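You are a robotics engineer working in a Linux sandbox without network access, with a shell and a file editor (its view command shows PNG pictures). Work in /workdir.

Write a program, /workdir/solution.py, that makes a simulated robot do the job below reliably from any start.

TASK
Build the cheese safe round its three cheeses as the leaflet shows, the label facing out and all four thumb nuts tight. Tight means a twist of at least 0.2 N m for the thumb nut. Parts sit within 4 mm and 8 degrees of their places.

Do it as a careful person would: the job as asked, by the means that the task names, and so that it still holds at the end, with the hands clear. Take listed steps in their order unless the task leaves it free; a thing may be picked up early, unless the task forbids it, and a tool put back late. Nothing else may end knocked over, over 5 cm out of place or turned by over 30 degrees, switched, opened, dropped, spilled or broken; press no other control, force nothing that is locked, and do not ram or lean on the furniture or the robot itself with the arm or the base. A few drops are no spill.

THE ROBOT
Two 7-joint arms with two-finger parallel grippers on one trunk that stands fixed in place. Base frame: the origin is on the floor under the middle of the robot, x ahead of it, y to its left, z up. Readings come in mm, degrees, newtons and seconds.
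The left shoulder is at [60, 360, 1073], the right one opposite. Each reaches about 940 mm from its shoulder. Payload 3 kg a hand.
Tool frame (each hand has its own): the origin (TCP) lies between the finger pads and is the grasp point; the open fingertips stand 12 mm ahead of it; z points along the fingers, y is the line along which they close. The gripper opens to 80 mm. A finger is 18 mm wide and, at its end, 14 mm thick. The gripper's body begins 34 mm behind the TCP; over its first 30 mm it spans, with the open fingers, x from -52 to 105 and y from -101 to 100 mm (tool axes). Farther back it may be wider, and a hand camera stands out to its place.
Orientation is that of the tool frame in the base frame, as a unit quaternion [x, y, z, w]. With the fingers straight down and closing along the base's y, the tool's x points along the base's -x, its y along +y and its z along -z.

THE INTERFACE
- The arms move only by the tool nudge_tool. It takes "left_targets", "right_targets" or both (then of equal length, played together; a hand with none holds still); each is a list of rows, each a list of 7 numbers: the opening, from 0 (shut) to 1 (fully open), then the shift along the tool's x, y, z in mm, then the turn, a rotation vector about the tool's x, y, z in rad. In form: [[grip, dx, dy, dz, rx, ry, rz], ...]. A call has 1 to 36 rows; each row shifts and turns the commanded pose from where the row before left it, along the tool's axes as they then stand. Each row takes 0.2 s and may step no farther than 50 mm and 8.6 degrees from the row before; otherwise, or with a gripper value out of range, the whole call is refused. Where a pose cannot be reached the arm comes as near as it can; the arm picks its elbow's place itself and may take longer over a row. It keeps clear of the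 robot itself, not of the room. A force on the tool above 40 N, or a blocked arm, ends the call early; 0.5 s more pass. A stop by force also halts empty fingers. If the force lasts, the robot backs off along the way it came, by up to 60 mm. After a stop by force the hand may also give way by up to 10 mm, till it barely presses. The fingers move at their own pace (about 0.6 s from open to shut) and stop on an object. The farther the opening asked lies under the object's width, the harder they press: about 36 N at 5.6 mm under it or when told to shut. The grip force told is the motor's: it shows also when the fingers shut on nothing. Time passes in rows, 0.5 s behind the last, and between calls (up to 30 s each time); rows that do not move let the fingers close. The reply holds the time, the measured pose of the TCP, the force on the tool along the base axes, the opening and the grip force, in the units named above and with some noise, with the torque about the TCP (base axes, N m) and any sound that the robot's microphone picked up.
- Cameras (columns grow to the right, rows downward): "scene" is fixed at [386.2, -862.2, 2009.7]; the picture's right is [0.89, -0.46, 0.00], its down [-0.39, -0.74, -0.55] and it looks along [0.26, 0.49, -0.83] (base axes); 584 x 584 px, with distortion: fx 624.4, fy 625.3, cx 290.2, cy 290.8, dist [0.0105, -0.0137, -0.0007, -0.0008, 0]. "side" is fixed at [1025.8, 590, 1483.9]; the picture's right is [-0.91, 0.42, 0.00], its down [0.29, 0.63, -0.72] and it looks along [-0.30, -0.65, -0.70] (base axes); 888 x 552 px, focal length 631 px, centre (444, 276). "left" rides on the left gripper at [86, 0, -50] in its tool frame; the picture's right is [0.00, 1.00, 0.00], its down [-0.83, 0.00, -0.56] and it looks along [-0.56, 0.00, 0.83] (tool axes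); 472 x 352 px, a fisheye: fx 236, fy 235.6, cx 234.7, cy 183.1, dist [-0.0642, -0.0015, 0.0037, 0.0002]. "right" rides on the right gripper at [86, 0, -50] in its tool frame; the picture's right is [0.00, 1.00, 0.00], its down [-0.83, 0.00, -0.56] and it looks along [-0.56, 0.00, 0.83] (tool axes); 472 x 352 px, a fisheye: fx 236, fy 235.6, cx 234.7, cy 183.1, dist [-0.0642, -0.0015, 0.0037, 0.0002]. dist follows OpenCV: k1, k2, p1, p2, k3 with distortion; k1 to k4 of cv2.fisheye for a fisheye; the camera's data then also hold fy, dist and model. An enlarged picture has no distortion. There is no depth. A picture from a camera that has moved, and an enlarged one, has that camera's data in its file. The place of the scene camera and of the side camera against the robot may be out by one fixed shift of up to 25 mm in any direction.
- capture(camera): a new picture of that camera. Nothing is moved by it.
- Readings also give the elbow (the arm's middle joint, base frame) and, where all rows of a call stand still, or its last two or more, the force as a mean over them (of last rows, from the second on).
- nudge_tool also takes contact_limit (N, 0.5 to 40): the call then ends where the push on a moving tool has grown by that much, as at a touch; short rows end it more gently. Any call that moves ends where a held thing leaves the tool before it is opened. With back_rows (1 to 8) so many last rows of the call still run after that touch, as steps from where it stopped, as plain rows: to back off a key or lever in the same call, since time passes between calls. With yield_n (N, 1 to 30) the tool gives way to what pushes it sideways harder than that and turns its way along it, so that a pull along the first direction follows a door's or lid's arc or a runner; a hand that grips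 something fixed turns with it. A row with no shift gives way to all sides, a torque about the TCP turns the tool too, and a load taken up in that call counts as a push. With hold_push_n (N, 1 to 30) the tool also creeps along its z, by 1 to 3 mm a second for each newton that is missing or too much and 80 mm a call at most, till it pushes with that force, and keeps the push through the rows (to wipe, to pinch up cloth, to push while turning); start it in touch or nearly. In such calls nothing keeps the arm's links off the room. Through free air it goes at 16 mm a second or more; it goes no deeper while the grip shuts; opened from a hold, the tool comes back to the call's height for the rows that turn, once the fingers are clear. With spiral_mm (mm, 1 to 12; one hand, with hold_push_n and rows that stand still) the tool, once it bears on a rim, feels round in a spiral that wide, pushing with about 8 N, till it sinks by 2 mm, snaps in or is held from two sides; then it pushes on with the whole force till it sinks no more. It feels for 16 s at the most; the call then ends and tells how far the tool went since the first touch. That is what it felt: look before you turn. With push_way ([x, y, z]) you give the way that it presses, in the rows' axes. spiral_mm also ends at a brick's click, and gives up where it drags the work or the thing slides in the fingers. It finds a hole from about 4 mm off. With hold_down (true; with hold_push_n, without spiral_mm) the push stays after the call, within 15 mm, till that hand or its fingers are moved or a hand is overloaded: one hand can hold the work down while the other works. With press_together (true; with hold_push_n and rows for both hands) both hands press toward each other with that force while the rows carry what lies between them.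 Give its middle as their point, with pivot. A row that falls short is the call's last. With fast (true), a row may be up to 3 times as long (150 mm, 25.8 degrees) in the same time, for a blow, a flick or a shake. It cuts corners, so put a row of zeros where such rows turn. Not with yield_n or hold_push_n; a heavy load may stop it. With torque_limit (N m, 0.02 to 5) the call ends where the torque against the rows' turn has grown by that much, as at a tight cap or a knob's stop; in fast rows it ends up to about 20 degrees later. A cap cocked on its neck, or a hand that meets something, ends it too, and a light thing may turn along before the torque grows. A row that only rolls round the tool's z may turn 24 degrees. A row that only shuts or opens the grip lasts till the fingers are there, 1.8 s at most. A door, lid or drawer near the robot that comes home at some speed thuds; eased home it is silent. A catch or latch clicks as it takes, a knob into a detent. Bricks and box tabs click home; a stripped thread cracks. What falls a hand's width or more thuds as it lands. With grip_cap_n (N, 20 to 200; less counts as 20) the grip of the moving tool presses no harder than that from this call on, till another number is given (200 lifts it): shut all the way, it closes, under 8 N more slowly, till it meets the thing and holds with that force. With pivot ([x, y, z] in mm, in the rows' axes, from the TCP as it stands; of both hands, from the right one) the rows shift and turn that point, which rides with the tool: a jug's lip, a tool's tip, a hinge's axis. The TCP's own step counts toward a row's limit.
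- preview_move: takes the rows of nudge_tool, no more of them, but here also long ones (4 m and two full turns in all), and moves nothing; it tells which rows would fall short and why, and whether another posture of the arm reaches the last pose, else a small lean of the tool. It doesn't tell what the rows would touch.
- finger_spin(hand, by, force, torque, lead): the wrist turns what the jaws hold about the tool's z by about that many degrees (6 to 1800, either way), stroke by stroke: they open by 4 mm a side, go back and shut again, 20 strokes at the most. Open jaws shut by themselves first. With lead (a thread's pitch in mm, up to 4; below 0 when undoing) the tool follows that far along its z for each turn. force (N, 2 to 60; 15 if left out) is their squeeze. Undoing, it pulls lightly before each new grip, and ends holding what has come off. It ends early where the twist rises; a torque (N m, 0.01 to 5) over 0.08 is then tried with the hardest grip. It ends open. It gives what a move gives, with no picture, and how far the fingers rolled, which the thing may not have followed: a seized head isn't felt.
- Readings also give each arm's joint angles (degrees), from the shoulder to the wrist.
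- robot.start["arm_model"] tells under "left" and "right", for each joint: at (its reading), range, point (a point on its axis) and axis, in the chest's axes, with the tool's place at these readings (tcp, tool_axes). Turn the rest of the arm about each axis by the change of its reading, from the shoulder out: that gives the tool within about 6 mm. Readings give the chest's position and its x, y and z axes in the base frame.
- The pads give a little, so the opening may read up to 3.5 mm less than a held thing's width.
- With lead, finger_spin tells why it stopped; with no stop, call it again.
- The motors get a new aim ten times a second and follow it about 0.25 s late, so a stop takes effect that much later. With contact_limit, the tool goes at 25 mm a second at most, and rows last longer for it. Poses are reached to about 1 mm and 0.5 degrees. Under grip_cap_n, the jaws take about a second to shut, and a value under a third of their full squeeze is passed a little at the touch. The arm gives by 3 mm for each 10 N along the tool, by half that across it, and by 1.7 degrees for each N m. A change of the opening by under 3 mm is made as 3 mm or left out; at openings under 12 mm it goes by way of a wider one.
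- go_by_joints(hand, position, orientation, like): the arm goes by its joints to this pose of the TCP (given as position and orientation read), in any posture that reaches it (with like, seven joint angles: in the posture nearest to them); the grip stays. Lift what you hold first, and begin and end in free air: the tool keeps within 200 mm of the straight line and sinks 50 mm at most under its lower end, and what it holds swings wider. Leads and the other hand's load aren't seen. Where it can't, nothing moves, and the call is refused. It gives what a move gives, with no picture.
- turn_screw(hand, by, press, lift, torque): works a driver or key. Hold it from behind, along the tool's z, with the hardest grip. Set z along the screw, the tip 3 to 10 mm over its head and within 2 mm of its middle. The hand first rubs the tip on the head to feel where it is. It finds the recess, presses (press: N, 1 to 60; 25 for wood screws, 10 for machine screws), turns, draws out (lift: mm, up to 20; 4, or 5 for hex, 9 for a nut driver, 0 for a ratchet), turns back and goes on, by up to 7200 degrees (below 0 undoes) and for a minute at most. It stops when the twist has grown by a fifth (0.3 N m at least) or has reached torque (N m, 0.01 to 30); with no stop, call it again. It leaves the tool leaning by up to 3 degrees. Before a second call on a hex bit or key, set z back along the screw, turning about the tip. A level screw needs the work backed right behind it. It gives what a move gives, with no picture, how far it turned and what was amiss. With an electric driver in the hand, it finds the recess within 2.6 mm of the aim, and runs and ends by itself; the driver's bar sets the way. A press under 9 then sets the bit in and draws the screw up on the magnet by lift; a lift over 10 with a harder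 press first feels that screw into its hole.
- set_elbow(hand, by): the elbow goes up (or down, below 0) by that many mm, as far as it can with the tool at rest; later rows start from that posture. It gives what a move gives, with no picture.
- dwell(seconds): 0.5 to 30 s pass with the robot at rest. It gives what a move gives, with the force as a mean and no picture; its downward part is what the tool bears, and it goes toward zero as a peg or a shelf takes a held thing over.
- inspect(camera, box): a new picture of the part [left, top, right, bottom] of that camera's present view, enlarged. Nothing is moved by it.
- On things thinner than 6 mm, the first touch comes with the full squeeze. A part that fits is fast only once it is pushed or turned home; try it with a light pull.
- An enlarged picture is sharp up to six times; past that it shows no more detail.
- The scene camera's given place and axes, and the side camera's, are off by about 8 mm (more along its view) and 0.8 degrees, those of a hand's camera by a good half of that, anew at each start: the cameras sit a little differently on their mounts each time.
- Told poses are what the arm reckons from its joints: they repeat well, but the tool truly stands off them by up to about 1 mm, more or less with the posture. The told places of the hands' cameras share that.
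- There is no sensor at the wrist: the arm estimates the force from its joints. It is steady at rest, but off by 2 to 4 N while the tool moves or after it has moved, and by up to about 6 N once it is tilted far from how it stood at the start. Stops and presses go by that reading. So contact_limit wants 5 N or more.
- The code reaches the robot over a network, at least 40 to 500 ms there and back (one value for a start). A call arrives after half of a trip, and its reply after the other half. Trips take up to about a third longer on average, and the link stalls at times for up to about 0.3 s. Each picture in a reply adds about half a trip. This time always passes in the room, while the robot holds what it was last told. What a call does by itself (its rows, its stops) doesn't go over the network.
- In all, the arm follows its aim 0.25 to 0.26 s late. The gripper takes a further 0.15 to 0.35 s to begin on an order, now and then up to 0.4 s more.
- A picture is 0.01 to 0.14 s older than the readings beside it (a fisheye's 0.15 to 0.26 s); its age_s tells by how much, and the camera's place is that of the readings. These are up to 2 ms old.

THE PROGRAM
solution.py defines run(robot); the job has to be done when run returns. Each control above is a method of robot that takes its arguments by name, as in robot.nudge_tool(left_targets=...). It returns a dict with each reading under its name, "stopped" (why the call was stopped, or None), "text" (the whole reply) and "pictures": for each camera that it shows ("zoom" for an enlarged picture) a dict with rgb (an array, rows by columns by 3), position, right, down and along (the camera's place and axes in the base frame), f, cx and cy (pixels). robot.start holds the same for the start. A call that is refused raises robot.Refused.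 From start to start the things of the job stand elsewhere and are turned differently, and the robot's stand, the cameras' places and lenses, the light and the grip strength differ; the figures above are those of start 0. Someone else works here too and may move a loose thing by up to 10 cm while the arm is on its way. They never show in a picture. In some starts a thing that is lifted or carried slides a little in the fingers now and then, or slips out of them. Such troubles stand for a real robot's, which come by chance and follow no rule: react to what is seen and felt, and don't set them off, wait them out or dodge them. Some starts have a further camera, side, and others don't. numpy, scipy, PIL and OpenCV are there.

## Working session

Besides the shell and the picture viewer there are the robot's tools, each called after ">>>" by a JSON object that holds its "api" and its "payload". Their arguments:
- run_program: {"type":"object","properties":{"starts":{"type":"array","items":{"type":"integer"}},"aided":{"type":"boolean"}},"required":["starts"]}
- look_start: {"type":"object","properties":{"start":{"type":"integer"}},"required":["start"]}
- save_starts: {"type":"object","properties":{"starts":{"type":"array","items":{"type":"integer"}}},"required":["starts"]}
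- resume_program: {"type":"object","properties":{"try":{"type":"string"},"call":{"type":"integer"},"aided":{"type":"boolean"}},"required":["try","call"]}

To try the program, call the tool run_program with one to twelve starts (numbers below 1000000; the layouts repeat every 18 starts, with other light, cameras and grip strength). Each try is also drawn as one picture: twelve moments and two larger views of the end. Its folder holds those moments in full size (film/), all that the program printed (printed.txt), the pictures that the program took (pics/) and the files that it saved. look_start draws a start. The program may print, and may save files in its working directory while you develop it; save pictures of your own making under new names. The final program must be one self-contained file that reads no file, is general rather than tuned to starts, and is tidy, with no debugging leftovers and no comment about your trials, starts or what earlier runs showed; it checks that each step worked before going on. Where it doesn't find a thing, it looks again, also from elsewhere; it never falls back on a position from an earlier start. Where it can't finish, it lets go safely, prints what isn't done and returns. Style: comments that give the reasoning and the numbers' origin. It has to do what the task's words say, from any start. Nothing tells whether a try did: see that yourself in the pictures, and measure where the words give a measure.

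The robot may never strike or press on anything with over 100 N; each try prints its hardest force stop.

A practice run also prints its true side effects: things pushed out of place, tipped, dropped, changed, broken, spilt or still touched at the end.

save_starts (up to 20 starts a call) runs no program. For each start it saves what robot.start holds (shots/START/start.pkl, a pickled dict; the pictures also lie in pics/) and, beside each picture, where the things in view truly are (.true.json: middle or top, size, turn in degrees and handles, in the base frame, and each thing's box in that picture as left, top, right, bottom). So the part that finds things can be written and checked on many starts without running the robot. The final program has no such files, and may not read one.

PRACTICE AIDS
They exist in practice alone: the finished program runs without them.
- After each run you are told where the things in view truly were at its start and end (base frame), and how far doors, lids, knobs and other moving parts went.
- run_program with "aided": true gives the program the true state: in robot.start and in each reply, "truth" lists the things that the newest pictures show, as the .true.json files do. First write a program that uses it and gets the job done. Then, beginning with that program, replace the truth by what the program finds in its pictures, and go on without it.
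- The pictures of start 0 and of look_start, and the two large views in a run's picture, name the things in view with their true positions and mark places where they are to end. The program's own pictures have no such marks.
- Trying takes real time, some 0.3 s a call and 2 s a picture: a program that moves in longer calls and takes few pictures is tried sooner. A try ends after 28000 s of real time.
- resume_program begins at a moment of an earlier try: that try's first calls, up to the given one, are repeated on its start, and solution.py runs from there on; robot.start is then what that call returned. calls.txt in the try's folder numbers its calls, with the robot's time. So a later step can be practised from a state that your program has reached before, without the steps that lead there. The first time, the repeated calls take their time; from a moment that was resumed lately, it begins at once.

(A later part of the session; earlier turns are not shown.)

```bash
cd /workdir; sed -n 471,1020p dev/builder.py
```

```text
        def makeshifts(parts):
            for part in parts:
                yield min(((arm, part, handy(arm, part, makeshift_grips(part))) for arm in self.arms),
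                          key=lambda choice: self.rate_grips(*choice)[0])

        parts = list(filter(self.on_base, parts)) or parts
        parts = sorted(parts, key=lambda part: np.linalg.norm(part.place - self.base.place))
        standing = [part for part in parts if not part.has_fallen]
        choices = chain(makeshifts(part for part in parts if part.has_fallen),
                        product((self.right, self.left), standing, [grips]), makeshifts(standing))
        return next((choice for choice in choices if self.best_grip(*choice)), None)

    def halfway_spot(self, arm):
        """Where to put the held part down on its way. A post that has to lie must be easy to stand up from there."""
        def suits(pose):
            if part.kind != "post" or tilt_of(pose) < 45:
                return True
            lying = Part(part.kind, pose, shape=part.shape)
            return any(self.best_grip(each, lying, handy(each, lying, grips)) for each in self.arms)

        part = arm.held
        grips = [grip for grip in post_makeshifts(part) if grip.drawback < 8] if part.kind == "post" else []
        return self.free_spot(arm, suits=suits)

    def fetch(self, kind, grips):
        """Get a part of this kind into the right hand, and clear of what bore it. The left hand
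        passes on, over the table, what lies too far; what has toppled is stood up first."""
        for _ in range(8):
            for arm in self.arms:
                if arm.held and (arm is self.left or arm.held.kind != kind or arm.grip.is_makeshift):
                    self.put_down(arm, self.halfway_spot(arm))
            if self.right.held:
                return self.right.held
            choice = self.way_to_take(self.loose(kind), grips)
            if choice:
                arm, part, _ = choice
                self.take_posture(arm)
                if self.take(*choice):
                    if self.on_base(part):
                        self.withdraw(arm)
                    self.lift(arm, 24 if kind == "post" else 15)    # over the nuts, and the slate
            elif flat := [part for part in self.loose(kind)
                          if kind in ("roof", "rack") or part.shape is TOPPLED["post"]]:
                self.drag(flat[0], reach_goal(self.right, grips, self.cloud(flat)))
            else:
                raise Failure(f"no {kind} can be taken where it is")
        raise Failure(f"no {kind} came to hand")

    def bring_over(self, seat, height, see_hold=True, see_base=True):
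        """Hold the part `height` mm over its seat, by pictures of how it sits in the fingers and of the base."""
        arm = self.right
        for _ in range(3):
            before = self.tool_for(arm, self.base.pose @ seat, height)
            self.travel(arm, before)
            if see_hold:
                self.check_hold(arm)
            if see_base:
                self.check_base(arm)
            distance, angle = gap(before, self.tool_for(arm, self.base.pose @ seat, height))
            if distance < 3 and angle < 2:
                return

    def lower(self, goal):
        """Slide the held part down its guides. A stop may be no more than a rub, so it gets three tries."""
        arm = self.right
        for _ in range(3):
            if self.feel(arm, goal) < 2.5:
                return
            self.lift(arm, 3)
        raise Mishap(f"the {arm.held.kind} sticks on its way down")

    def ease_in(self, target, above, below, may_swing):
        """Lower the held part from `above` to `below` mm over the target. Where it lands on a rim
        instead, the hand feels that or the part swings in the fingers: try again a little to the side.
        Returns the target as it was met."""
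        arm = self.right
        for sidestep in SIDESTEPS:
            aim = target @ shift(*sidestep)
            self.move({arm: [self.tool_for(arm, aim, above)]}, settle=1)
            touched, hold = self.feel(arm, self.tool_for(arm, aim, below), 6.0, 1.5) > 4, arm.held.pose
            swung = may_swing and not touched and self.check_hold(arm, SWUNG) > 1.5
            arm.held.pose = hold
            if not touched and not swung:
                return aim
            self.lift(arm, above - below + 8 if may_swing else 3)
            if may_swing:
                self.check_hold(arm)
        raise Mishap(f"the {arm.held.kind} doesn't go in")

    def see_seated(self, part, seat, viewpoint):
        """See that the part has stayed in its seat; from a second side, if in doubt. Where its height
        is open too, a picture is good to about 3 mm along the line of sight; a rim would lift it by 6."""
        arm = self.right
        for pose in (viewpoint, raised(viewpoint, 110) @ turn("z", 50 * np.sign(arm.twist(viewpoint)))):
            if gap(arm.aim, pose)[0] > 1:
                self.travel(arm, arm.within_reach(pose))
            part.pose = self.base.pose @ seat
            seen = self.look(arm, part, sigma=STANDING_ROUND if part.shape.is_round else SEATED)
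            distance, angle = gap(part.pose, self.base.pose @ seat)
            if seen and distance < (3.5 if part.shape.is_round else 5) and angle < 5:
                return
            part.pose = raised(part.pose, max((self.base.pose @ seat)[2, 3] - part.place[2], 0))
            if part.kind != "roof":     # which hides the base
                self.check_base(arm)
        raise Mishap(f"the {part.kind} doesn't sit right")

    def release(self, seat):
        arm, part = self.right, self.right.held
        self.let_go(arm)
        self.see_seated(part, seat, arm.aim)
        part.seat = seat

    # -- step 2: the rack

    def fit_rack(self):
        arm, rack = self.right, self.all_of("rack")[0]
        if arm.held and self.rack_seat(arm.grip, 8) is None:
            self.put_down(arm, rack.home)       # the base has been moved
        if not arm.held:
            self.fetch_base()
            rack.pose = nearest_turn(rack.pose, yaw_of(self.base.pose), 180)
        grips = [grip for grip in rack_grips() if self.rack_seat(grip, 15) is not None]
        for grip in grips:
            grip.drawback = abs(yaw_of(self.rack_seat(grip, 15))) / 10     # it is turned round only if need be
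        self.fetch("rack", grips)
        seat = self.rack_seat(arm.grip, 8)
        self.bring_over(seat, ROD_TOP)
        self.move({arm: [self.tool_for(arm, self.base.pose @ seat, 19)]}, step=25, settle=1)
        self.check_hold(arm)
        self.check_base(arm)
        self.ease_in(self.base.pose @ seat, 9, -1, may_swing=True)
        self.release(seat)

    def slide_to_work(self):
        arm, rack = self.right, self.all_of("rack")[0]

        def spare_reach(carried):
            return np.min([arm.spare_reach(carried((*rod, ROD_TOP + POST_HEIGHT))) for rod in RODS], 0)

        def goal_cost(carried, yaws):
            spare = spare_reach(carried)
            return 4 * np.abs(wrap(yaws + 90)) + 3 * (80 - spare).clip(0) + 40 * (25 - spare).clip(0)

        if not self.slide_base(rack, rack_grips(), goal_cost):
            self.drag(self.base, reach_goal(arm, rack_grips()))
            raise Mishap("the rack's bar was out of reach")
        self.lift(arm, 100)
        self.check_base(arm)
        if spare_reach(partial(apply, self.base.pose)) < 15:
            raise Mishap("the base hasn't come along")

    # -- step 3: the cheeses

    def set_cheese(self, kind):
        """Each keeps the turn that it had on the slate, as far as the rods leave the hand room for that."""
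        arm = self.right
        self.fetch(kind, cheese_grips(kind))
        cloud = self.cloud()

        def cost(seat):
            tool = self.tool_for(arm, self.base.pose @ seat)
            cramped = clearance(tool, arm.grip.opening, cloud) < 1.5 or not arm.reaches(tool)
            return abs(yaw_of(seat)) + 1000 * cramped

        seat = min((placed(CHEESES[kind], 0, FLOOR + SLAT_TOP, yaw) for yaw in range(-180, 180, 15)), key=cost)
        self.bring_over(seat, 20)
        self.move({arm: [self.tool_for(arm, self.base.pose @ seat, 5)]})
        self.feel(arm, self.tool_for(arm, self.base.pose @ seat, -0.5), 6.0, 1.5)
        self.release(seat)

    def check_cheeses(self):
        """Look at those that have been set; one that has been pushed loses its seat and is set again."""
        arm = self.right
        for cheese in self.all_of(*CHEESES):
            if cheese.seat is not None:
                seat, cheese.seat = cheese.seat, None
                self.see_seated(cheese, seat, self.lookout(arm, self.base.pose @ tool_pose(seat[0, 3], 0, 110, 0)))
                cheese.seat = seat
            elif cheese.home is not None:
                self.set_cheese(cheese.kind)

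    # -- step 4: the posts

    def set_post(self, rod):
        arm, seat, mouth = self.right, placed(*rod, FLOOR, POST_YAWS[rod]), ROD_TOP - FLOOR
        self.fetch("post", [grip for grip in post_grips() if abs(arm.twist(self.base.pose @ seat @ grip.pose)) < 135])
        self.travel(arm, self.against_table(arm, self.tool_for(arm, self.base.pose @ seat, mouth + 28)))
        self.check_hold(arm)
        self.bring_over(seat, mouth + 14, see_hold=False)
        target = self.ease_in(self.base.pose @ seat, mouth + 3, mouth - 6, may_swing=False)
        self.lower(self.tool_for(arm, target, 12))
        self.stir_in(self.base.pose @ seat)
        self.release(seat)

    def stir_in(self, target):
        """The socket has less play than the rod, so the post often lands on its rim, 6 mm high. Lightly
        pressed, and swung round its top by a degree, its foot goes round the rod until it drops in."""
        arm = self.right
        for press in (0.6, 1.0, 0.3, 1.4, 0.6, 1.0):
            if self.feel(arm, self.tool_for(arm, target, -1.5), 6.0, 1.5) < 4:
                return
            pressed = self.tool_for(arm, target, self.pose_of(arm.held)[2, 3] - target[2, 3] - press)
            swings = [turn("z", way) @ turn("y", 1.0) @ turn("z", -way) for way in range(0, 540, 45)]
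            self.move({arm: [pressed @ swing for swing in swings] + [pressed]})
        raise Mishap("the post doesn't go into its socket")

    # -- steps 5 and 6: the panels

    def hand_over_pose(self, yaw):
        """The left hand's, with the panel turned like this and low over the barest place that both arms reach."""
        left, panel, cloud = self.left, self.left.held, self.cloud()
        room = room_map(cloud, ROOM)
        tools = [self.tool_for(left, placed(*spot, TABLE + 10, yaw)) for spot in lattice((680, -160), (780, -40), 20)]
        tools.sort(key=lambda tool: -room(apply(tool @ panel.pose, panel.shape.skin)).min())
        for height, tool in product(range(0, 200, 5), tools):
            tool = raised(tool, height)
            if (left.reaches(tool, 25) and not left.misses_at(raised(tool, 20))
                    and clearance(tool, left.grip.opening, cloud, panel) > 8
                    and clearance(tool @ shift(z=-left.grip.hover), left.grip.opening, cloud) > 12):
                return tool
        raise Failure("there is no room to hand the panel over")

    def hand_over(self, panel):
        """The left hand holds the panel out, far end to the right, just over the table;
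        the right one looks at its face and at its end, and takes it by the top rail."""
        left, right = self.left, self.right
        end = -np.sign(left.grip.pose[0, 3])
        grip = rail_grip(panel, end)
        pose = self.hand_over_pose(-90 * end)
        if left.aim[2, 1] > 0.7:
            self.travel(left, tool_pose(*FROM_LEVEL))
        self.travel(left, raised(pose, 20))
        if self.feel(left, pose, step=4.0):     # it has sagged
            self.lift(left, 6)
        self.leave(left)
        try:
            above = panel.pose @ grip.pose @ shift(z=-grip.hover)
            views = []
            for pose in (above @ shift(65, 25, -30) @ turn("z", 65), above):
                self.travel(right, pose, grip.opening, make_room=False)
                views.append(self.enlarged(right, apply(panel.pose, panel.shape.skin), 10))
            if fit(views, {panel: HELD_OUT}, self.in_room(), 16, FROM_AFAR)[panel] < 0.4:
                raise Mishap(f"the {panel.kind} can't be made out in the left hand")
            if panel.kind == "labelled panel":
                self.label_side = label_side(views[0], panel)
            hand = apply(left.pose, hand_skin(6))       # a short panel leaves little room between the hands
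            grips = [rail_grip(panel, end, inward) for inward in (42, 34, 26)]
            grip = max(grips, key=lambda grip: min(clearance(panel.pose @ grip.pose, grip.opening, hand), 5))
            self.reach_round(right, panel, grip)
            self.close_on(right, panel, grip)
        except Mishap:
            panel.pose, panel.hand, left.held = inverse(left.pose) @ panel.pose, left.name, panel
            raise
        self.let_go(left)

    def take_panel(self, panel):
        """Returns whether a hand has a grip on it. Only the left one comes in level, y up, as for edge_goal."""
        def is_handy(arm, grip):
            tool = panel.pose @ grip.pose
            return tool[2, 2] < -0.4 or (arm is self.left and tool[2, 1] > 0.7
                                         and 80 < yaw_of(tool) < 135 and -60 < tool[1, 3] < 190)

        on_base = self.on_base(panel)
        choices = [(self.right, [rail_grip(panel, -1), rail_grip(panel, 1)]), (self.left, corner_grips(panel))]
        for arm, grips in choices + [(arm, handy(arm, panel, panel_makeshifts(panel))) for arm, _ in choices]:
            grips = [grip for grip in grips if is_handy(arm, grip)]
            grip = self.best_grip(arm, panel, grips)
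            if grip is None:
                continue
            if arm is self.right or grip.is_makeshift:
                self.take_posture(arm)
            elif (panel.pose @ grip.pose)[2, 1] > 0.7:
                self.travel(arm, arm.rest)
                self.take_posture(arm, slack=10)
                self.travel(arm, self.lookout(arm, tool_pose(*TO_LEVEL)))
            else:
                self.take_posture(arm, ELBOW_RIGHT, slack=5)
            if self.take(arm, panel, grips):
                panel.shape = SHAPES[panel.kind]
                # The slots are 24 mm deep, and a foot that is left in one would drag the stand along.
                self.feel(arm, arm.within_reach(raised(arm.aim, 160 if on_base else 24 + HEADROOM)), limit=10.0)
                return True
        return False

    def regrip(self, panel):
        """Stand the panel on the table and slide the right hand to its proper grip.
        On its 6 mm foot it would topple, so the fingers stay close round it."""
        arm, grip = self.right, rail_grip(panel, np.sign(panel.pose[0, 0]))
        spot = self.free_spot(arm)
        self.touch_down(arm, spot)
        self.leave(arm)
        panel.pose = panel.home = spot
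        self.set_opening(arm, 13.0)
        along = apply(inverse(spot), arm.aim[:3, 3])[0] - grip.pose[0, 3]
        for pose in spot @ shift(along) @ grip.pose, spot @ grip.pose:
            self.feel(arm, pose)
        self.set_opening(arm, grip.shut)    # which sets it upright for the picture
        if self.look(arm, panel):
            self.set_opening(arm, 13.0)
            self.feel(arm, spot @ shift(apply(inverse(spot), panel.place)[0]) @ grip.pose)
        self.close_on(arm, panel, grip)
        self.lift(arm, 32)

    def fetch_panel(self, kind):
        """Into the right hand: from the stand by way of the left one, or from wherever it has ended up."""
        panel = min(self.loose(kind),
                    key=lambda part: (part.home is None, np.linalg.norm(part.place - self.left.shoulder)))
        for _ in range(10):
            if self.right.held is panel and self.right.grip.is_makeshift:
                self.regrip(panel)
            for arm in self.arms:
                if arm.held and (arm.held is not panel or arm.grip.is_makeshift):
                    self.put_down(arm, self.free_spot(arm))
            if self.left.held:
                self.hand_over(panel)
            if self.right.held:
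                return panel
            if not self.take_panel(panel):
                if not panel.has_fallen:
                    break
                self.drag(panel, edge_goal(panel, self.surroundings(panel)[1]))
        raise Failure(f"the {kind} can't be taken where it is")

    def check_panel_hold(self):
        """Across the pads by its edges, between them by its end face. Returns that face as it looks now."""
        arm, panel = self.right, self.right.held
        view, before = self.view_of_held(arm), panel.pose
        fit([view], {panel: ACROSS_PADS}, reach=4)
        panel.pose = EndFace(view, panel).measured_pose()
        if panel.pose is None or fit([view], {panel: ACROSS_PADS}, reach=0)[panel] < 0.45:
            panel.pose = before
            raise Mishap(f"the {panel.kind} doesn't sit in the fingers as it did")
        sink, swing = gap(panel.pose @ arm.grip.pose, np.eye(4))
        if sink > 6 or swing > 3.5:     # held like that, it swings farther at every rub
            raise Mishap(f"the {panel.kind} hangs askew in the fingers")
        return EndFace(view, panel)

    def wall(self, rods, seen=False):
        """A frame at the floor of the first rod's groove, level with the posts' tops, with x towards
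        the other groove; on request from pictures, as each post has 1 mm of play on its rod."""
        arm = self.right
        tops = [Part("post top", self.base.pose @ placed(*rod, EAVES, POST_YAWS[rod])) for rod in rods]
        for top in tops if seen else ():
            expected, view = top.pose, self.enlarged(arm, apply(top.pose, top.shape.skin), 8)
            if (not view or fit([view], {top: IN_SOCKET}, [self.base, arm.held], 4)[top] < 0.7
                    or gap(expected, top.pose)[0] > 5):
                raise Mishap("a post's top can't be made out")
        near, far = (top.place + GROOVE * max(top.pose[:3, :2].T, key=lambda axis: axis @ (other.place - top.place))
                     for top, other in (tops, tops[::-1]))
        return placed(*near[:2], self.base.place[2] + EAVES, np.degrees(np.arctan2(*(far - near)[1::-1])))

    def tool_at_wall(self, wall, along, depth, rise=0.0, near=0.0, far=0.0):
        """Where the tool has to be for the held panel's lower corner on the camera's side to be `along` from
        its groove's floor and `depth` deep, the far corner `rise` higher, and the two `near` and `far` aside."""
        panel = self.right.held
        half, end = panel.shape.high[0], np.sign(panel.pose[0, 0])
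        lie = turn("z", np.degrees((far - near) / (2 * half))) @ turn("y", -np.degrees(rise / (2 * half)))
        return wall @ shift(along, near, -depth) @ lie @ inverse(panel.pose @ placed(end * half, 0, 0, 90 + 90 * end))

    def enter_grooves(self, rods, aside):
        """Returns the wall's frame and the sidesteps with which both corners went in."""
        arm, misses = self.right, [0, 0]
        while max(misses) < len(GROOVE_STEPS):
            # Right over its slot the panel would hide one of the posts, and the other would hide its foot.
            self.travel(arm, self.tool_at_wall(self.wall(rods), 1, -36, 0, aside, aside))
            face = self.check_panel_hold()
            self.check_base(arm)
            wall, sidesteps = self.wall(rods, seen=True), [GROOVE_STEPS[count] for count in misses]
            along, _, rise = ENTRY[0][1][0]
            self.move({arm: [self.tool_at_wall(wall, along, depth, rise, *sidesteps) for depth in (-36, -4)]}, settle=1)
            for corner, poses in ENTRY:
                # A corner that lands on a post swings the panel by 2 degrees or more; a rub, by a third of that.
                if any(self.feel(arm, self.tool_at_wall(wall, *pose, *sidesteps), 6.0, 1.5) > 1.5 for pose in poses) \
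                        or EndFace(self.view_of_held(arm), arm.held).moved_since(face) > 0.5:
                    misses[corner] += 1
                    break
            else:
                return wall, sidesteps
            self.feel(arm, raised(arm.aim, 50), limit=12.0)
        raise Mishap(f"the {arm.held.kind} doesn't find its grooves")

    def set_panel(self, kind, rods):
        arm, panel = self.right, self.fetch_panel(kind)
        middle = apply(self.base.pose, (*np.mean(rods, 0), DECK))
        outward = (middle - self.base.place) * (1, 1, 0)

        def drawback(rods):
            tool = self.tool_at_wall(self.wall(rods), 0, 0)
            label_inside = kind == "labelled panel" and self.label_side * (tool @ panel.pose)[:3, 1] @ outward < 0
            return abs(arm.twist(tool)) + 1000 * label_inside

        rods = min((rods, rods[::-1]), key=drawback)
        # The panel is measured beside its slot: outside, against the table, where the arm allows that.
        aside = 45 * np.sign(self.wall(rods)[:3, 1] @ outward)
        if not arm.is_at_ease(self.tool_at_wall(self.wall(rods), 1, -36, 0, aside, aside)):
            aside = -aside
        try:
            wall, sidesteps = self.enter_grooves(rods, aside)
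            self.lower(self.tool_at_wall(wall, 0.8, EAVES - DECK - 9, 0, *sidesteps))
        except Mishap:
            arm.grip.is_makeshift = True    # it may not sit as it seems to
            raise
        self.feel(arm, self.tool_at_wall(wall, 0.8, EAVES - DECK + 1, 0, *sidesteps), 6.0, 1.5)
        yaw = yaw_of(inverse(self.base.pose) @ self.pose_of(panel))
        seat = placed(*np.mean(rods, 0), DECK, 90 * round(yaw / 90))
        self.let_go(arm)
        heading = np.degrees(np.arctan2(outward[1], outward[0]))
        faces = [tool_pose(*middle[:2], TABLE + ROD_TOP + 40, heading + turned) for turned in (0, 30, -30, 50, -50)]
        self.see_seated(panel, seat, next(pose for pose in faces if abs(arm.twist(pose)) < 125))
        if kind == "labelled panel":
            self.label_side = label_side(self.enlarged(arm, apply(panel.pose, panel.shape.skin)), panel)
            if self.label_side * panel.pose[:3, 1] @ outward < 0:
                raise Mishap("the label faces inward")
        panel.seat = seat

    # -- step 7: the roof

    def set_roof(self):
        arm, seat, mouth = self.right, shift(z=EAVES), ROD_TOP - EAVES
        if arm.held or self.on_base(self.all_of("roof")[0]):
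            self.put_down(arm, self.fetch("roof", roof_grips()).home)
        # The held roof hides everything, so the rods are looked at first, from where the hand will be.
        self.travel(arm, self.base.pose @ tool_pose(0, 0, ROD_TOP + 90, 0), 80)
        self.check_base(arm)
        self.fetch("roof", roof_grips())
        seat = min((seat, seat @ turn("z", 180)),
                   key=lambda seat: abs(arm.twist(self.tool_for(arm, self.base.pose @ seat))))
        self.bring_over(seat, mouth + 14, see_base=False)
        target = self.ease_in(self.base.pose @ seat, mouth + 4, mouth - 8, may_swing=True)
        self.lower(self.tool_for(arm, target, 4))
        if self.feel(arm, self.tool_for(arm, target, -1.5), 6.0, 1.5) > 4:
            raise Mishap("the roof doesn't reach the posts")
        self.release(seat)

    # -- step 8: the nuts

    def is_on_rod(self, nut, rod):
        x, y, z = apply(inverse(self.base.pose), self.pose_of(nut)[:3, 3])
        return np.hypot(x - rod[0], y - rod[1]) < 8 and EAVES < z < ROD_TOP - 3

    def find_rod(self, rod):
        """Its tip, from two sides at right angles; the wrist ends wound back for the first stroke."""
        arm, tip = self.right, Part("rod end", self.base.pose @ shift(*rod, ROD_TOP))
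        views = []
        for twist in (STROKE / 2 - 90, STROKE / 2):
            self.travel(arm, self.tool_for(arm, placed(*tip.place, arm.easy_yaw(tip.place) + twist), 22))
            views.append(self.enlarged(arm, apply(tip.pose, tip.shape.skin), 10))
        if fit(views, {tip: STANDING_ROUND}, reach=5)[tip] < 0.5:
            raise Mishap("the rod's tip can't be made out")
        return placed(*tip.place, arm.easy_yaw(tip.place) + STROKE / 2)

    def start_nut(self, rod):
        """A nut slides 6 mm onto its rod before the thread takes. Set on the tip up to 2 mm off, it centres itself when
        it is turned under a light push. Each such turn is undone, so that a nut that is lifted off is never fast."""
        arm = self.right
        for _ in range(3):
            nut = self.fetch("nut", nut_grips())
            place = apply(self.base.pose, (*rod, ROD_TOP))
            self.bring_over(placed(*rod, ROD_TOP, arm.easy_yaw(place) + STROKE / 2 - 90 - yaw_of(self.base.pose)), 22)
            if abs(nut.place[2] - NUT_HOLD) < 2:
                break
            # It has slid, and may hang askew: it is set on the roof, between the rod and the handle, and taken anew.
            spot = apply(self.base.pose, (0.55 * rod[0], 0.8 * rod[1], EAVES + ROOF))
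            self.put_down(arm, placed(*spot, yaw_of(self.pose_of(nut))))
        else:
            raise Mishap("the nut keeps sliding in the fingers")
        tip = self.find_rod(rod)
        self.move({arm: [self.tool_for(arm, tip, 3)]}, settle=1)
        for attempt in range(4):
            self.feel(arm, raised(arm.aim, tip[2, 3] - 7 - (arm.aim @ nut.pose)[2, 3]), 6.0, 1.2)
            if attempt:
                self.check_hold(arm)    # if it has slid in the fingers, it is deeper than it seems
            if self.pose_of(nut)[2, 3] < tip[2, 3] - 3.5:
                return nut
            self.play({arm: arm.rows([raised(arm.aim, -1.5)], 1.0) + arm.roll(STROKE) + arm.roll(-STROKE)})
        raise Mishap("the nut doesn't go onto its rod")

    def stroke(self, nut, shut, degrees=STROKE, step=23.9):
        """Wind the wrist back with open fingers if need be, shut them, and turn the nut, following it down its
        thread. Once it is home the pads slip, at a twist that goes with their squeeze and can't harm the thread."""
        arm, rows = self.right, []
        if arm.twist(arm.aim) - degrees < -STROKE / 2 - 5:
            arm.opening = 33.0
            upright = tool_pose(*arm.aim[:2, 3], nut.place[2] + NUT_HOLD, yaw_of(arm.aim))
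            rows = arm.still(1) + arm.rows([upright], 5.0) + arm.roll(arm.twist(arm.aim) - STROKE / 2)
        arm.opening = shut
        if self.play({arm: rows + arm.still(1)}, grip_cap_n=32) or not arm.pinches(arm.grip):
            raise Mishap("the nut isn't between the fingers")
        lead = min(PITCH * degrees / 360, nut.place[2] - self.base.place[2] - EAVES - ROOF)
        stopped = self.play({arm: arm.rows([raised(arm.aim, -lead)], 1.0) + arm.roll(degrees, step) + arm.still(2)})
        nut.pose = shift(*arm.pose[:2, 3], nut.place[2] - lead)
        if stopped:
            raise Mishap(stopped)

    def felt_twist(self, nut):
        """The twist that the nut holds against a short turn, less the reading with open fingers. Friction in
        the wrist's joints hides a changing part of it, so the best of several tries counts."""
        arm, best = self.right, 0.0
        for _ in range(8):
            self.stroke(nut, 0.0, 6, 2)
            held = arm.moment[2]
            self.set_opening(arm, 33.0)
            best = max(best, held - arm.moment[2])
            if best >= TIGHT:
                break
        return best

    def set_nut(self, rod):
        arm = self.right
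        nut = next((nut for nut in self.loose("nut") if self.is_on_rod(nut, rod)), None)
        if nut is None:
            nut = self.start_nut(rod)
        elif not (arm.held or self.take(arm, nut, nut_grips())):
            raise Mishap("the nut on the rod is out of reach")
        self.leave(arm)
        # Six turns, or eight strokes, bring it onto the roof. They are made with the lightest grip; a firm one follows.
        twist = 0.0
        for light_strokes in (8, 2, 2):
            if twist < TIGHT:
                for _ in range(light_strokes):
                    self.stroke(nut, 22.0)
                self.stroke(nut, 0.0, step=12)
                twist = max(twist, self.felt_twist(nut))
        if twist < TIGHT / 2:   # a free nut reads a quarter at most
            raise Mishap("the nut doesn't come tight")
        if twist < TIGHT:
            print(f"A nut has come to its stop, but only {twist:.2f} N m of its twist could be felt.")
        self.let_go(arm)
        self.check_base(arm)
        seat = shift(*rod, EAVES + ROOF)
        self.see_seated(nut, seat, arm.aim)
        nut.seat = seat


def run(robot):
    builder = Builder(robot)
    steps = builder.steps()
    for number, (name, step) in enumerate(steps):
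        try:
            builder.carry_out(step)
        except Exception as error:      # whatever it was, nothing may stay in the hands
            print(f"Giving up at '{name}': {error}. Not done: {', '.join(name for name, _ in steps[number:])}.")
            break
    else:
        print("The cheese safe is built.")
    builder.stand_down()
```

```bash
cd /workdir; dev/lg 023_start72 20 21 230 | grep -v 'make_out wide' | head -90; grep -a PRINT runs/023_start72/log.txt | cut -c1-200
```

```text
[733 1431] ===== 20 nut 4
[735 1439] play r15 [ 800.5 -250.5 790.5 271.54 44.9 -0.11] w38.4 g0.1 F[0.3 0.4 0.3] 
[736 1439] fit nut sup 0.95 d [ 2.56 1.15 -0.01 0. 0. -0. ] at [ 800.77 -288.19 740.09 90. 0. ]
[737 1440] play r1 [ 800.7 -260.7 778.1 271.7 44.97 -0.09] w38.4 g0.0 F[-0.5 0.2 -1.2] 
[738 1442] play r8 [ 800.7 -283.3 756.1 271.54 44.9 -0.11] w38.4 g0.2 F[ 0.1 2.6 -0.5] CL7 
[739 1444] play r1 [ 800.7 -283.3 756. 271.54 44.9 -0.11] w23.9 g27.7 F[-0.1 2.6 -0.5] 
[740 1444] play r1 [ 800.4 -283.5 771.7 271.7 44.97 -0.09] w23.9 g27.9 F[-0.7 0.9 -2.1] 
[743 1448] play r8 [ 797.1 -245.3 775.5 302.13 44.83 -0.21] w23.9 g28.2 F[ 0. -0.2 -0.2] 
[744 1448] hold nut sup 0.93 d(tool) [ 0. -0.2 -0.09 0. 0. -0. ] at [ -7.77 -0.2 14.63 68.14 -1. -164.93]
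[745 1449] play r1 [ 797.6 -246.2 762.1 301.25 45.32 0.29] w23.9 g28.0 F[ 0.5 0.4 -1.1] 
[746 1450] play r5 [ 797.1 -245.8 756.2 302.13 44.83 -0.21] w23.9 g27.8 F[0.6 0.2 3. ] CL7 
[747 1452] play r1 [ 797.2 -245.9 753.9 302.13 44.83 -0.21] w37.9 g0.1 F[ 0.8 -0.1 0. ] 
[748 1453] play r3 [ 778.2 -215.1 790.2 302.21 44.8 -0.13] w37.9 g0.1 F[ 0.4 -0.5 -1.4] 
[749 1453] fit nut sup 0.99 d [ 1.35 0.11 -0.01 0. 0. 0. ] at [ 799.23 -248.89 739.99 120. 0. ]
[751 1460] play r14 [ 803.9 -247.6 808.8 212.92 4.97 -0.16] w37.9 g0.1 F[-0.5 0.4 -1.3] 
[752 1460] fit nut sup 0.98 d [-2.78 -0.03 0.07 -0. -0. 0. ] at [ 800.65 -251.28 740.05 120. 0. ]
[753 1460] play r1 [ 803.6 -249.2 788.8 213.03 5.01 -0.05] w37.9 g0.1 F[-1.1 0.2 0.8] 
[754 1463] play r8 [ 801.4 -250. 757.5 213.03 5.01 -0.05] w37.9 g0.0 F[0.5 1.4 1.6] CL7 
[755 1464] play r1 [ 801.1 -250.3 757.5 213.03 5.01 -0.05] w23.9 g28.6 F[0.7 1.4 0.9] 
[756 1466] stopped nudge_tool stopped in row 1 (right hand): the held thing left the tool; the commanded pose is now the measured one
[756 1466] play r1 [ 800.6 -250.3 772.3 213.03 5.01 -0.05] w18.6 g0.1 F[ 0.2 -0.3 0.3] 
[756 1466] PRINT Starting the step again: stopped in row 1 (right hand): the held thing left the tool; the commanded pose is now the measured one.
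[757 1466] play l2 [ 639.9 470.3 1020.7 180.23 -0.12 -0.23] w30.4 g0.0 F[-2.4 1. 0.6] r2 [ 800.7 -250.3 772.4 213.03 5.01 -0.05] w0.0 g34.0 F[ 0.2 -0.4 0.2] 
[758 1468] play r1 [ 800.7 -250.3 772.4 213.03 5.01 -0.05] w37.9 g0.0 F[ 0.2 -0.3 0.2] 
[759 1470] play r11 [ 800.9 -250.4 822.8 213.03 5.01 -0.05] w37.9 g0.0 F[ 0.2 0.1 -1.2] CL12 
[760 1473] play r11 [ 766. -213.7 1010.3 133.08 0.05 -0.11] w79.9 g0.0 F[-0.3 -0.8 -1.5] 
[762 1477] play r14 [ 771.1 -291.1 1009.9 233.75 0.1 -0.05] w79.9 g0.0 F[-0.5 0.9 -0.8] 
[764 1480] play r14 [ 825.3 -275. 1009.3 333.4 0.11 0.03] w79.9 g0.2 F[ 1.3 -0.4 -0.8] 
[766 1484] play r4 [ 839. -274.5 894.7 333.29 0.11 0.03] w79.9 g0.0 F[-1.6 0.3 0.4] 
[768 1487] play r14 [ 771.7 -291.2 895.3 233.49 0.05 0.1 ] w79.9 g0.1 F[ 0.2 -0.5 -0.8] 
[770 1491] play r16 [ 765.7 -215.2 894.8 133.33 0.05 -0.11] w79.9 g0.0 F[ 0.2 0.2 -0.8] 
[771 1491] make_out close nut sup 0.96 middle [ 800.23 -251.2 749.17] yaw -4 tilt 0 up [-0. 0. 1.]
[774 1504] play r28 [ 796.2 -218.4 798.3 275.76 35.26 -0.47] w37.9 g0.0 F[-0.4 1.1 -1. ] 
[775 1504] fit nut sup 1.00 d [ 1.78 -0.38 -0.04 0. 0. -0. ] at [ 799.67 -249.47 740.13 120. 0. ]
[776 1505] play r1 [ 797.2 -228. 782.6 275.13 34.94 0.42] w37.9 g0.0 F[ 0.3 -0.2 0.5] 
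[777 1508] play r8 [ 799.3 -245.8 756.7 275.66 35.08 -0.43] w37.9 g0.2 F[-0.4 1. -0.7] CL7 
[778 1509] play r1 [ 799.4 -245.7 756.7 275.66 35.08 -0.43] w23.7 g28.2 F[-0.3 1. -0.6] 
[779 1510] play r1 [ 799. -245.7 772.3 275.76 35.01 -0.2 ] w23.7 g28.9 F[ 1. 1.3 -1.9] 
[782 1512] play r2 [ 800. -246.3 775.8 275.76 35.01 -0.2 ] w23.7 g28.7 F[ 0.7 1.6 -1.9] 
[783 1512] hold nut sup 0.79 d(tool) [ 0. -0.06 -0.12 0. 0. 0. ] at [ -6.44 -0.06 15.61 -47.13 -10.21 149.12]
[784 1513] play r1 [ 799.7 -246.4 761.5 275.36 35.21 0.25] w23.7 g27.9 F[ 0.5 0.3 -1.5] 
[785 1514] play r4 [ 799.6 -246.5 756.9 275.76 35.01 -0.2 ] w23.7 g28.7 F[ 0.1 -0.5 1.4] CL7 
[786 1515] play r1 [ 799.4 -246.3 756. 275.7 35.11 -0.27] w37.7 g0.1 F[ 0.3 -1.1 -1.4] 
[787 1516] play r3 [ 796.3 -217.5 797.3 275.6 35. 0.02] w37.7 g0.0 F[ 0.9 -0.2 -0.1] 
[788 1516] fit nut sup 1.00 d [-0.26 -0.42 -0.01 -0. 0. 0. ] at [ 800.49 -250.02 739.99 120. 0. ]
[790 1521] play r2 [ 800.4 -217.2 797.8 269.49 34.72 -0.01] w37.7 g0.0 F[-1.5 0.4 0.2] 
[791 1521] fit nut sup 1.00 d [-0.42 0.21 -0.01 0. 0. -0. ] at [ 800.52 -250.49 739.98 120. 0. ]
[792 1522] play r1 [ 801.2 -229. 782.8 269.49 34.72 -0.01] w37.7 g0.0 F[-0.4 0.1 -0.5] 
[793 1524] play r8 [ 800.9 -246.7 756.3 269.62 35.33 -0.13] w37.7 g0.0 F[ 0.5 -0.1 0.1] CL7 
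[794 1526] play r1 [ 800.8 -246.7 756.2 269.31 35.48 0.31] w23.7 g28.6 F[ 0.2 0. -0.9] 
[795 1526] play r1 [ 801. -246.9 771. 269.68 35.23 -0.07] w23.7 g29.1 F[ 0.2 0.4 -2.8] 
[798 1528] play r2 [ 800.1 -246.3 776.2 269.56 35.33 0.06] w23.7 g29.5 F[ 0.1 0.1 -2.5] 
[799 1528] hold nut sup 0.87 d(tool) [ 0. -0.01 -0.63 -0. 0. -0. ] at [ -6.33 -0.01 14.77 -45.88 -12.47 143.4 ]
[800 1529] play r1 [ 800. -246.6 761.2 269.56 35.33 0.06] w23.7 g29.7 F[-0.6 0.7 -0.2] 
[801 1530] play r4 [ 800.3 -246.3 756.3 269.56 35.33 0.06] w23.7 g29.0 F[0.2 1.9 2.2] CL7 
[802 1532] play r1 [ 800.2 -246.3 755.1 269.77 35.82 -0.35] w37.7 g0.0 F[-0.8 0.8 -0.8] 
[803 1533] play r3 [ 799.5 -216.8 796.4 269.68 35.74 -0.07] w37.7 g0.0 F[-0.3 -0.4 -3.4] 
[804 1533] fit nut sup 1.00 d [ 0.15 -0.7 -0.05 0. 0. 0. ] at [ 800.53 -249.52 739.95 120. 0. ]
[806 1537] play r2 [ 800.4 -216.4 797.9 269.98 35.05 0.35] w37.7 g0.0 F[-0.5 1. -1.7] 
[807 1537] fit nut sup 1.00 d [-0.19 0.01 -0.04 0. 0. 0. ] at [ 800.62 -249.69 739.91 120. 0. ]
[808 1538] play r1 [ 800.6 -227.7 781.4 269.98 35.05 0.35] w37.7 g0.1 F[-0.5 -0.3 0.2] 
[809 1540] play r8 [ 800.7 -245.8 756.1 269.94 34.82 -0.06] w37.7 g0.0 F[0. 1.1 0.4] CL7 
[810 1542] play r1 [ 800.6 -245.7 756. 269.94 34.82 -0.06] w23.7 g28.9 F[0. 1.2 0.3] 
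[811 1543] play r1 [ 800.9 -246.3 771. 269.9 34.8 -0.22] w23.7 g29.0 F[-0.7 0.8 -1.8] 
[814 1544] play r2 [ 800. -245.9 775.7 269.94 34.82 -0.06] w23.7 g29.8 F[-0.1 1. -1.7] 
[815 1544] hold nut sup 0.79 d(tool) [ 0. -0.15 -0.2 0. 0. -0. ] at [ -5.91 -0.15 15.29 -45.15 -12.11 143.99]
[816 1546] play r1 [ 800.9 -245.9 762.4 269.94 34.82 -0.06] w23.7 g28.8 F[-1.1 0.8 -1. ] 
[817 1547] play r5 [ 799.6 -246.2 756.1 269.96 34.9 -0.16] w23.7 g28.6 F[0.3 0.8 1.7] CL7 
[818 1548] play r1 [ 799.3 -246.1 754.6 269.96 34.9 -0.16] w37.7 g0.0 F[-0.2 0.8 0.1] 
[819 1550] play r3 [ 798.9 -217.6 796.4 269.94 34.82 -0.06] w37.7 g0.0 F[ 0.9 0.9 -1.4] 
[820 1550] fit nut sup 1.00 d [ 0.23 0.51 -0.06 0. 0. 0. ] at [ 799.45 -250.05 739.94 120. 0. ]
[822 1554] play r3 [ 797.8 -209.4 790.9 271.94 45.15 -0.02] w37.7 g0.1 F[1. 0.7 0.1] 
[823 1554] fit nut sup 0.99 d [ 0.57 -0.44 -0.03 -0. 0. 0. ] at [ 799.54 -249.34 739.9 120. 0. ]
[824 1556] play r1 [ 798.5 -223. 776.9 271.78 44.9 0.14] w37.7 g0.2 F[-0.9 -0.3 0. ] 
[825 1558] play r8 [ 799. -244.3 756.1 271.99 44.9 0.05] w37.7 g0.1 F[-0.3 1.4 0.1] CL7 
[826 1559] play r1 [ 799.1 -244.2 756.1 271.99 44.9 0.05] w23.7 g29.2 F[-0.3 1.3 0.1] 
[827 1560] play r1 [ 799.2 -243.9 771.3 271.78 44.9 0.14] w23.7 g29.7 F[ 0.4 -0.5 -0.3] 
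[830 1563] play r5 [ 797.9 -245.5 776.2 301.88 45.03 -0.15] w23.7 g29.3 F[ 1.9 -0.8 -1. ] 
[831 1563] hold nut sup 1.00 d(tool) [ 0. -0.07 0.76 0. -0. -0. ] at [ -7.78 -0.07 15.87 -58.54 -14.69 141.7 ]
[832 1564] play r1 [ 796.7 -245.4 762.3 301.85 45.12 -0.08] w23.7 g29.2 F[-0.1 0.5 -0.3] 
[833 1565] play r5 [ 797. -245.7 756. 301.85 45.12 -0.08] w23.7 g29.5 F[-0.6 0.6 1.4] CL7 
[834 1567] play r1 [ 796.8 -245.8 755. 301.85 45.12 -0.08] w37.7 g0.1 F[-0.7 1. 0.7] 
[835 1568] play r3 [ 777.9 -215.4 791.3 301.85 45.12 -0.08] w37.7 g0.1 F[-1.1 -0.4 -0.2] 
[836 1568] fit nut sup 0.90 d [-0.26 0.72 -0.02 -0. 0. -0. ] at [ 799.86 -250.75 739.98 150. 0. ]
[838 1573] play r6 [ 802.2 -217.3 797.9 265.5 34.78 -0.29] w37.7 g0.0 F[ 0.4 2.6 -0.6] 
[839 1573] fit nut sup 1.00 d [-0.71 -0.47 -0.09 0. -0. 0. ] at [ 800.71 -250.7 739.89 150. 0. ]
[841 1575] play r3 [ 795.7 -218. 798.2 280.52 35.11 -0.18] w37.7 g0.1 F[1.1 0.4 0.1] 
[842 1575] fit nut sup 1.00 d [ 0.24 -0.09 -0.07 0. 0. 0. ] at [ 800.56 -250.5 739.82 150. 0. ]
[843 1576] play r1 [ 796.5 -229.4 781.5 280.46 34.97 0.02] w37.7 g0.1 F[-0.1 0.6 0.6] 
[844 1578] play r8 [ 800.2 -246.6 755.8 280.33 35.11 -0.12] w37.7 g0.0 F[ 0.5 1.3 -0.8] CL7 
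[103 142] PRINT Starting the step again: stopped in row 14 (right hand): the held thing left the tool; the commanded pose is now the measured one.
[404 643] PRINT Starting the step again: stopped in row 7 (right hand): the held thing left the tool; the commanded pose is now the measured one.
[756 1466] PRINT Starting the step again: stopped in row 1 (right hand): the held thing left the tool; the commanded pose is now the measured one.
[906 1655] PRINT 
```

```bash
cd /workdir; cat dev/routes.py; dev/lg 023_start72 15 16 200 | grep -a -E 'nut|PRINT|=====' | head -30;  dev/lg 023_start72 12 15 200 | grep -a -E 'nut|PRINT|=====' | head
```

```text
# ----------------------------------------------------------------------------
# Routes for sliding and for carrying
# ----------------------------------------------------------------------------

ROOM = ((0, -1100), (1200, 900))    # more than the arms can reach
HEADROOM = 20       # under a carried load, which can slide down by about 12 mm before it leaves the fingers


def hand_and_load(opening, held=None):
    return np.vstack([hand_skin(opening)] + ([apply(held.pose, held.shape.skin)] if held else []))


def clearance(tool, opening, cloud, held=None):
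    """How near the hand, and what it holds, come to the cloud's points (up to 25 mm)."""
    least = nearest_box(apply(inverse(tool), cloud), hand_boxes(opening), 25.0)
    if held:
        least = nearest_box(apply(inverse(tool @ held.pose), cloud), held.shape.bulk, least)
    return least


def table_clearance(tool, opening, held=None):
    return nearest_box(apply(tool, hand_and_load(opening, held)), TABLE_BLOCK, 25.0)


def forearm_room(arm, places, fingers, cloud):
    """How far the forearm stays, seen from above, from whatever is high enough to meet it."""
    points = arm.forearm(places, fingers)
    tall = cloud[cloud[:, 2] > points[..., 2].min() - 50]
    return room_map(tall, ROOM)(points).min(0) - 55 if len(tall) else np.full(places.shape[:-1], np.inf)


def is_clear(arm, poses, cloud):
    """Empty fingers take up to a second to reach a new opening, so at first their present one counts too."""
    route = arm.route(poses, 12)
    if not arm.held and any(clearance(pose, arm.width, cloud) < 6 for pose in route[:15]):
        return False
    return all(clearance(pose, arm.span, cloud, arm.held) > 12 and table_clearance(pose, arm.span, arm.held) > 4
               and forearm_room(arm, pose[:3, 3], pose[:3, 2], cloud) > 0 for pose in route)


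def room_map(things, area):
    """A function that tells how far points are, seen from above, from the things and from the area's border."""
    low, high = np.array(area)
    free = np.pad(np.ones((high - low) // 2, np.uint8), 1)

    def cells(points):
        index = ((points[..., :2] - low) / 2 + 1).astype(int).clip(0, np.array(free.shape) - 1)
        return index[..., 0], index[..., 1]

    free[cells(things)] = 0
    distances = 2 * cv2.distanceTransform(free, cv2.DIST_L2, 5)
    return lambda points: distances[cells(points)]


def ticks_through(place, low, high):
    """Lattice lines 10 mm apart, in x and in y, that cover an area and cross at the place; and its index among them."""
    before = np.maximum(np.ceil((place[:2] - low) / 10), 0).astype(int)
    return [np.arange(p - 10 * n, max(p, end) + 10, 10) for p, n, end in zip(place, before, high)], tuple(before)


def cheapest_route(where, toll, first, goal_cost):
    """Search a lattice of three dimensions, in which a step costs its length by `where` times
    the toll. Returns `where` along the way from the node `first` to the best goal, or None."""
    number = np.arange(toll.size).reshape(toll.shape)
    nodes, links = np.argwhere(np.isfinite(toll)), []
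    for move in lattice((-1, -1, -1), (1, 1, 1), 1)[:13].astype(int):   # the other 13 are their opposites
        inner = nodes[((nodes + move >= 0) & (nodes + move < toll.shape)).all(1)]
        a, b = tuple(inner.T), tuple((inner + move).T)
        cost = np.linalg.norm(where[a] - where[b], axis=1) * (toll[a] + toll[b]) / 2
        links.append(np.column_stack([number[a], number[b], cost])[np.isfinite(cost)])
    links = np.vstack(links)
    graph = coo_matrix((links[:, 2], links[:, :2].T.astype(int)), shape=(toll.size,) * 2)
    cost, before = dijkstra(graph, directed=False, indices=number[first], return_predecessors=True)
    cost += goal_cost.ravel()
    route = [cost.argmin()]
    while before[route[-1]] >= 0:
        route.append(before[route[-1]])
    return where.reshape(toll.size, -1)[route[::-1]] if np.isfinite(cost.min()) else None


def slide_planner(part, cloud, overhang, turns, goal_cost):
    """A function that, given an arm and its grip on a flat part, returns the part's moves on the cheapest way to a good
    goal, each counted from where it is now; or None. goal_cost takes a function that carries a point of the part to all
    poses of the lattice, and their yaws. The part may jut out over the table's front edge. A degree counts as 2 mm."""
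    start, half = part.footprint()
    (xs, ys), first = ticks_through(part.middle, np.add(TABLE_AREA[0], 40), TABLE_AREA[1])
    first += (np.abs(turns).argmin(),)
    x, y, yaws = np.meshgrid(xs, ys, yaw_of(start) + turns, indexing="ij")
    cos, sin = np.cos(np.radians(yaws)), np.sin(np.radians(yaws))

    def carried(point):
        u, v, w = apply(inverse(start) @ part.pose, point)
        return np.stack([x + cos * u - sin * v, y + sin * u + cos * v, np.full(x.shape, TABLE + w)], -1)

    def room_for(points, pose, above, area):
        room = room_map(cloud[cloud[:, 2] > above], area)
        return np.min([room(carried(point)) for point in apply(pose, points)], 0)

    outline = np.vstack([along_edges(rectangle(*half, 0), 12)[0], lattice((*-half, 0), (*half, 0), 300)])
    own_room = room_for(outline, inverse(part.pose) @ start, 0, np.subtract(TABLE_AREA, [(overhang, 0), (0, 0)]))
    # It may have come to rest against something, so for its first 30 mm it may brush along that.
    leaving = np.hypot(x - start[0, 3], y - start[1, 3]) + 2 * np.abs(turns) < 31
    own_room, goal_costs = np.where(leaving, own_room.clip(3.1), own_room), goal_cost(carried, yaws)

    def plan(arm, grip):
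        tool, span = part.pose @ grip.pose, grip.opening / 2 + 14
        fingers = lattice((-9, -span, 0), (9, span, 0), 200)
        body = np.vstack([lattice((-35, -104, -34), (35, 104, -34), 35), lattice((-52, 0, -40), (110, 0, -40), 27),
                          lattice((0, -104, -150), (0, 104, -150), 35)])
        places = carried(grip.pose[:3, 3])
        pointing = carried(apply(grip.pose, UP)) - places
        room = np.min([own_room, room_for(fingers, grip.pose, tool[2, 3] - 15, TABLE_AREA),
                       room_for(body, grip.pose, apply(tool, body)[:, 2].min() - 6, ROOM) - 14], 0)
        if tool[2, 2] > -0.99:      # upright fingers keep the forearm over the rods
            room = np.minimum(room, forearm_room(arm, places, pointing, cloud))
        twist = arm.easy_yaw(tool[:3, 3]) + arm.twist(tool) + turns - arm.easy_yaw(places)
        in_reach = (arm.spare_reach(places, pointing) > 6) & (arm.bend(places, pointing) > 0) & (np.abs(twist) < 145)
        toll = np.where(in_reach & (room > 3), 1 + 150 / room.clip(3) ** 2, np.inf)
        toll[first] = 1
        route = cheapest_route(np.stack([x, y, 2 * yaws], -1), toll, first, np.where(room > 6, goal_costs, np.inf))
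        return None if route is None else [placed(*node[:2], TABLE, node[2] / 2) @ inverse(start) for node in route]

    return plan


def least_heights(body, xs, ys, stages, cloud):
    """How high the TCP has to be at each place and in each stage of its turn for the body's
    points to pass 4 mm over the table, and well over or 15 mm beside all that stands on it."""
    low = np.array([xs[0], ys[0]]) - 350
    grid = np.stack(np.meshgrid(np.arange(low[0], xs[-1] + 350, 5), np.arange(low[1], ys[-1] + 350, 5),
                                indexing="ij"), -1)
    skyline = (TABLE + 4) * ((grid > TABLE_BLOCK[0, 0, :2]) & (grid < TABLE_BLOCK[0, 1, :2])).all(-1)
    cells = np.rint((cloud[:, :2] - low) / 5).astype(int).clip(0, np.array(skyline.shape) - 1)
    np.maximum.at(skyline, tuple(cells.T), cloud[:, 2] + HEADROOM)
    skyline = cv2.dilate(skyline, cv2.getStructuringElement(cv2.MORPH_ELLIPSE, (7, 7)))
    width = skyline.shape[1]
    nodes = (70 + 2 * np.arange(len(xs)))[:, None, None] * width + (70 + 2 * np.arange(len(ys)))[:, None]
    heights = []
    for angles in stages:
        points = apply(tool_pose(0, 0, 0, *angles), body)
        points = points[np.argsort(points[:, 2])]
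        offsets, lowest = np.unique(np.rint(points[:, :2] / 5).astype(int) @ (width, 1), return_index=True)
        heights.append((skyline.ravel()[nodes + offsets] - points[lowest, 2]).max(-1))
    return np.stack(heights, -1)


def carry_route(arm, goal, cloud):
    """Poses that keep the load low, over bare table and away from its edge, so that a slip does least harm."""
    part, start, end = arm.held, arm.stance(arm.aim), arm.stance(goal)
    stages = np.linspace(start[3:], end[3:], int(np.linalg.norm(end[3:] - start[3:]) / 7.9) + 2)
    (xs, ys), first = ticks_through(start, np.minimum(start, end)[:2] - 120, np.maximum(start, end)[:2] + 120)
    floor = min(start[2], end[2])
    x, y, stage = np.meshgrid(xs, ys, np.arange(len(stages)), indexing="ij")
    z = np.maximum(least_heights(hand_and_load(arm.span, part), xs, ys, stages, cloud), floor)
    places, tools = np.stack([x, y, z], -1), [tool_pose(0, 0, 0, *angles) for angles in stages]
    load = places + [apply(tool @ part.pose, part.shape.middle) for tool in tools]
    spare = np.stack([arm.spare_reach(places[:, :, i], tool[:3, 2]) for i, tool in enumerate(tools)], -1)
    # A falling part can hit what is within its own size. It rolls by 100 mm or so: from 110 to 190 mm
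    # inside the edge, it stays both on the table and within reach.
    size = np.linalg.norm(part.shape.high)
    toll = (1 + (z - floor) / 20 + 3 * (1 - room_map(cloud, ROOM)(load) / size).clip(0)
            + (np.abs(load[..., 0] - TABLE_AREA[0][0] - 150) - 40).clip(0) / 20
            + 30 * ((spare < 8) | (np.abs(stages[:, 0] - arm.easy_yaw(places)) > 150)))
    goal_cost = np.full(toll.shape, np.inf)
    goal_cost[np.abs(xs - end[0]).argmin(), np.abs(ys - end[1]).argmin(), -1] = 0
    route = cheapest_route(np.concatenate([places, 8.0 * stage[..., None]], -1), toll, (*first, 0), goal_cost)
    route[-1, :2] = end[:2]
    # It rises early: dropped right beside an obstacle, a tall part would topple onto it.
    way = np.r_[0, np.linalg.norm(np.diff(route[:, :2], axis=0), axis=1).cumsum()]
    ahead = way - way[:, None]
    route[:, 2] = np.where((ahead > -21) & (ahead < 21 + 0.6 * part.shape.high[2]), route[:, 2], 0).max(1)
    route[[0, -1], 2] = np.maximum(route[[0, -1], 2], (start[2], end[2]))
    return [tool_pose(*node[:3], *stages[round(node[3] / 8)]) for node in [*route[:-1:2], route[-1]]] + [goal]
[383 612] ===== 15 labelled panel
[404 643] PRINT Starting the step again: stopped in row 7 (right hand): the held thing left the tool; the commanded pose is now the measured one.
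[442 748] fit nut sup 0.97 d [ 0.01 0.76 0.11 0. 0. -0. ] at [619.22 -21.57 740.09 -0. 0. ]
[449 763] hold nut sup 0.94 d(tool) [ 0. -0.15 -0.84 0. -0. -0. ] at [-0.25 -0.15 13.88 0. 0.16 -0. ]
[454 768] fit nut sup 0.90 d [-0.75 -1.92 0.1 0. 0. 0. ] at [ 801.92 -290.75 740.1 90. 0. ]
[456 786] fit nut sup 0.96 d [1.06 0.49 0.17 0. 0. 0. ] at [672.12 9.21 740.12 0. 0. ]
[463 794] hold nut sup 0.94 d(tool) [ 0. -0.06 -0.62 0. -0. -0. ] at [ 0.11 -0.06 14.26 0. 0.1 -0. ]
[468 800] fit nut sup 0.96 d [-0.27 0.05 0.14 -0. -0. -0. ] at [600.05 -49.73 740.14 -90. 0. ]
[470 815] fit nut sup 0.99 d [ 0.59 -0.02 0.11 -0. -0. 0. ] at [723.51 31.04 740.02 0. 0. ]
[477 828] hold nut sup 0.97 d(tool) [ 0. -0.03 1.03 0. -0. 0. ] at [-0.16 -0.03 16.61 0. 0.09 0. ]
[482 833] fit nut sup 0.83 d [-1.45 -0.3 0.12 -0. -0. -0. ] at [ 642.26 -274.9 748.15 90. 0. ]
[484 850] fit nut sup 0.93 d [1.29 0.59 0.12 0. 0. 0. ] at [599.3 31.5 740.06 0. 0. ]
[491 860] hold nut sup 0.84 d(tool) [ 0. -0.11 -0.58 0. -0. 0. ] at [-0.26 -0.11 13.76 0. -0. 0. ]
[496 865] fit nut sup 0.99 d [ 0.4 -0.54 0.11 -0. 0. -0. ] at [599.46 199.6 740.11 -90. 0. ]
[259 414] ===== 12 long panel
[302 484] ===== 13 short panel
[341 549] ===== 14 short panel
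```

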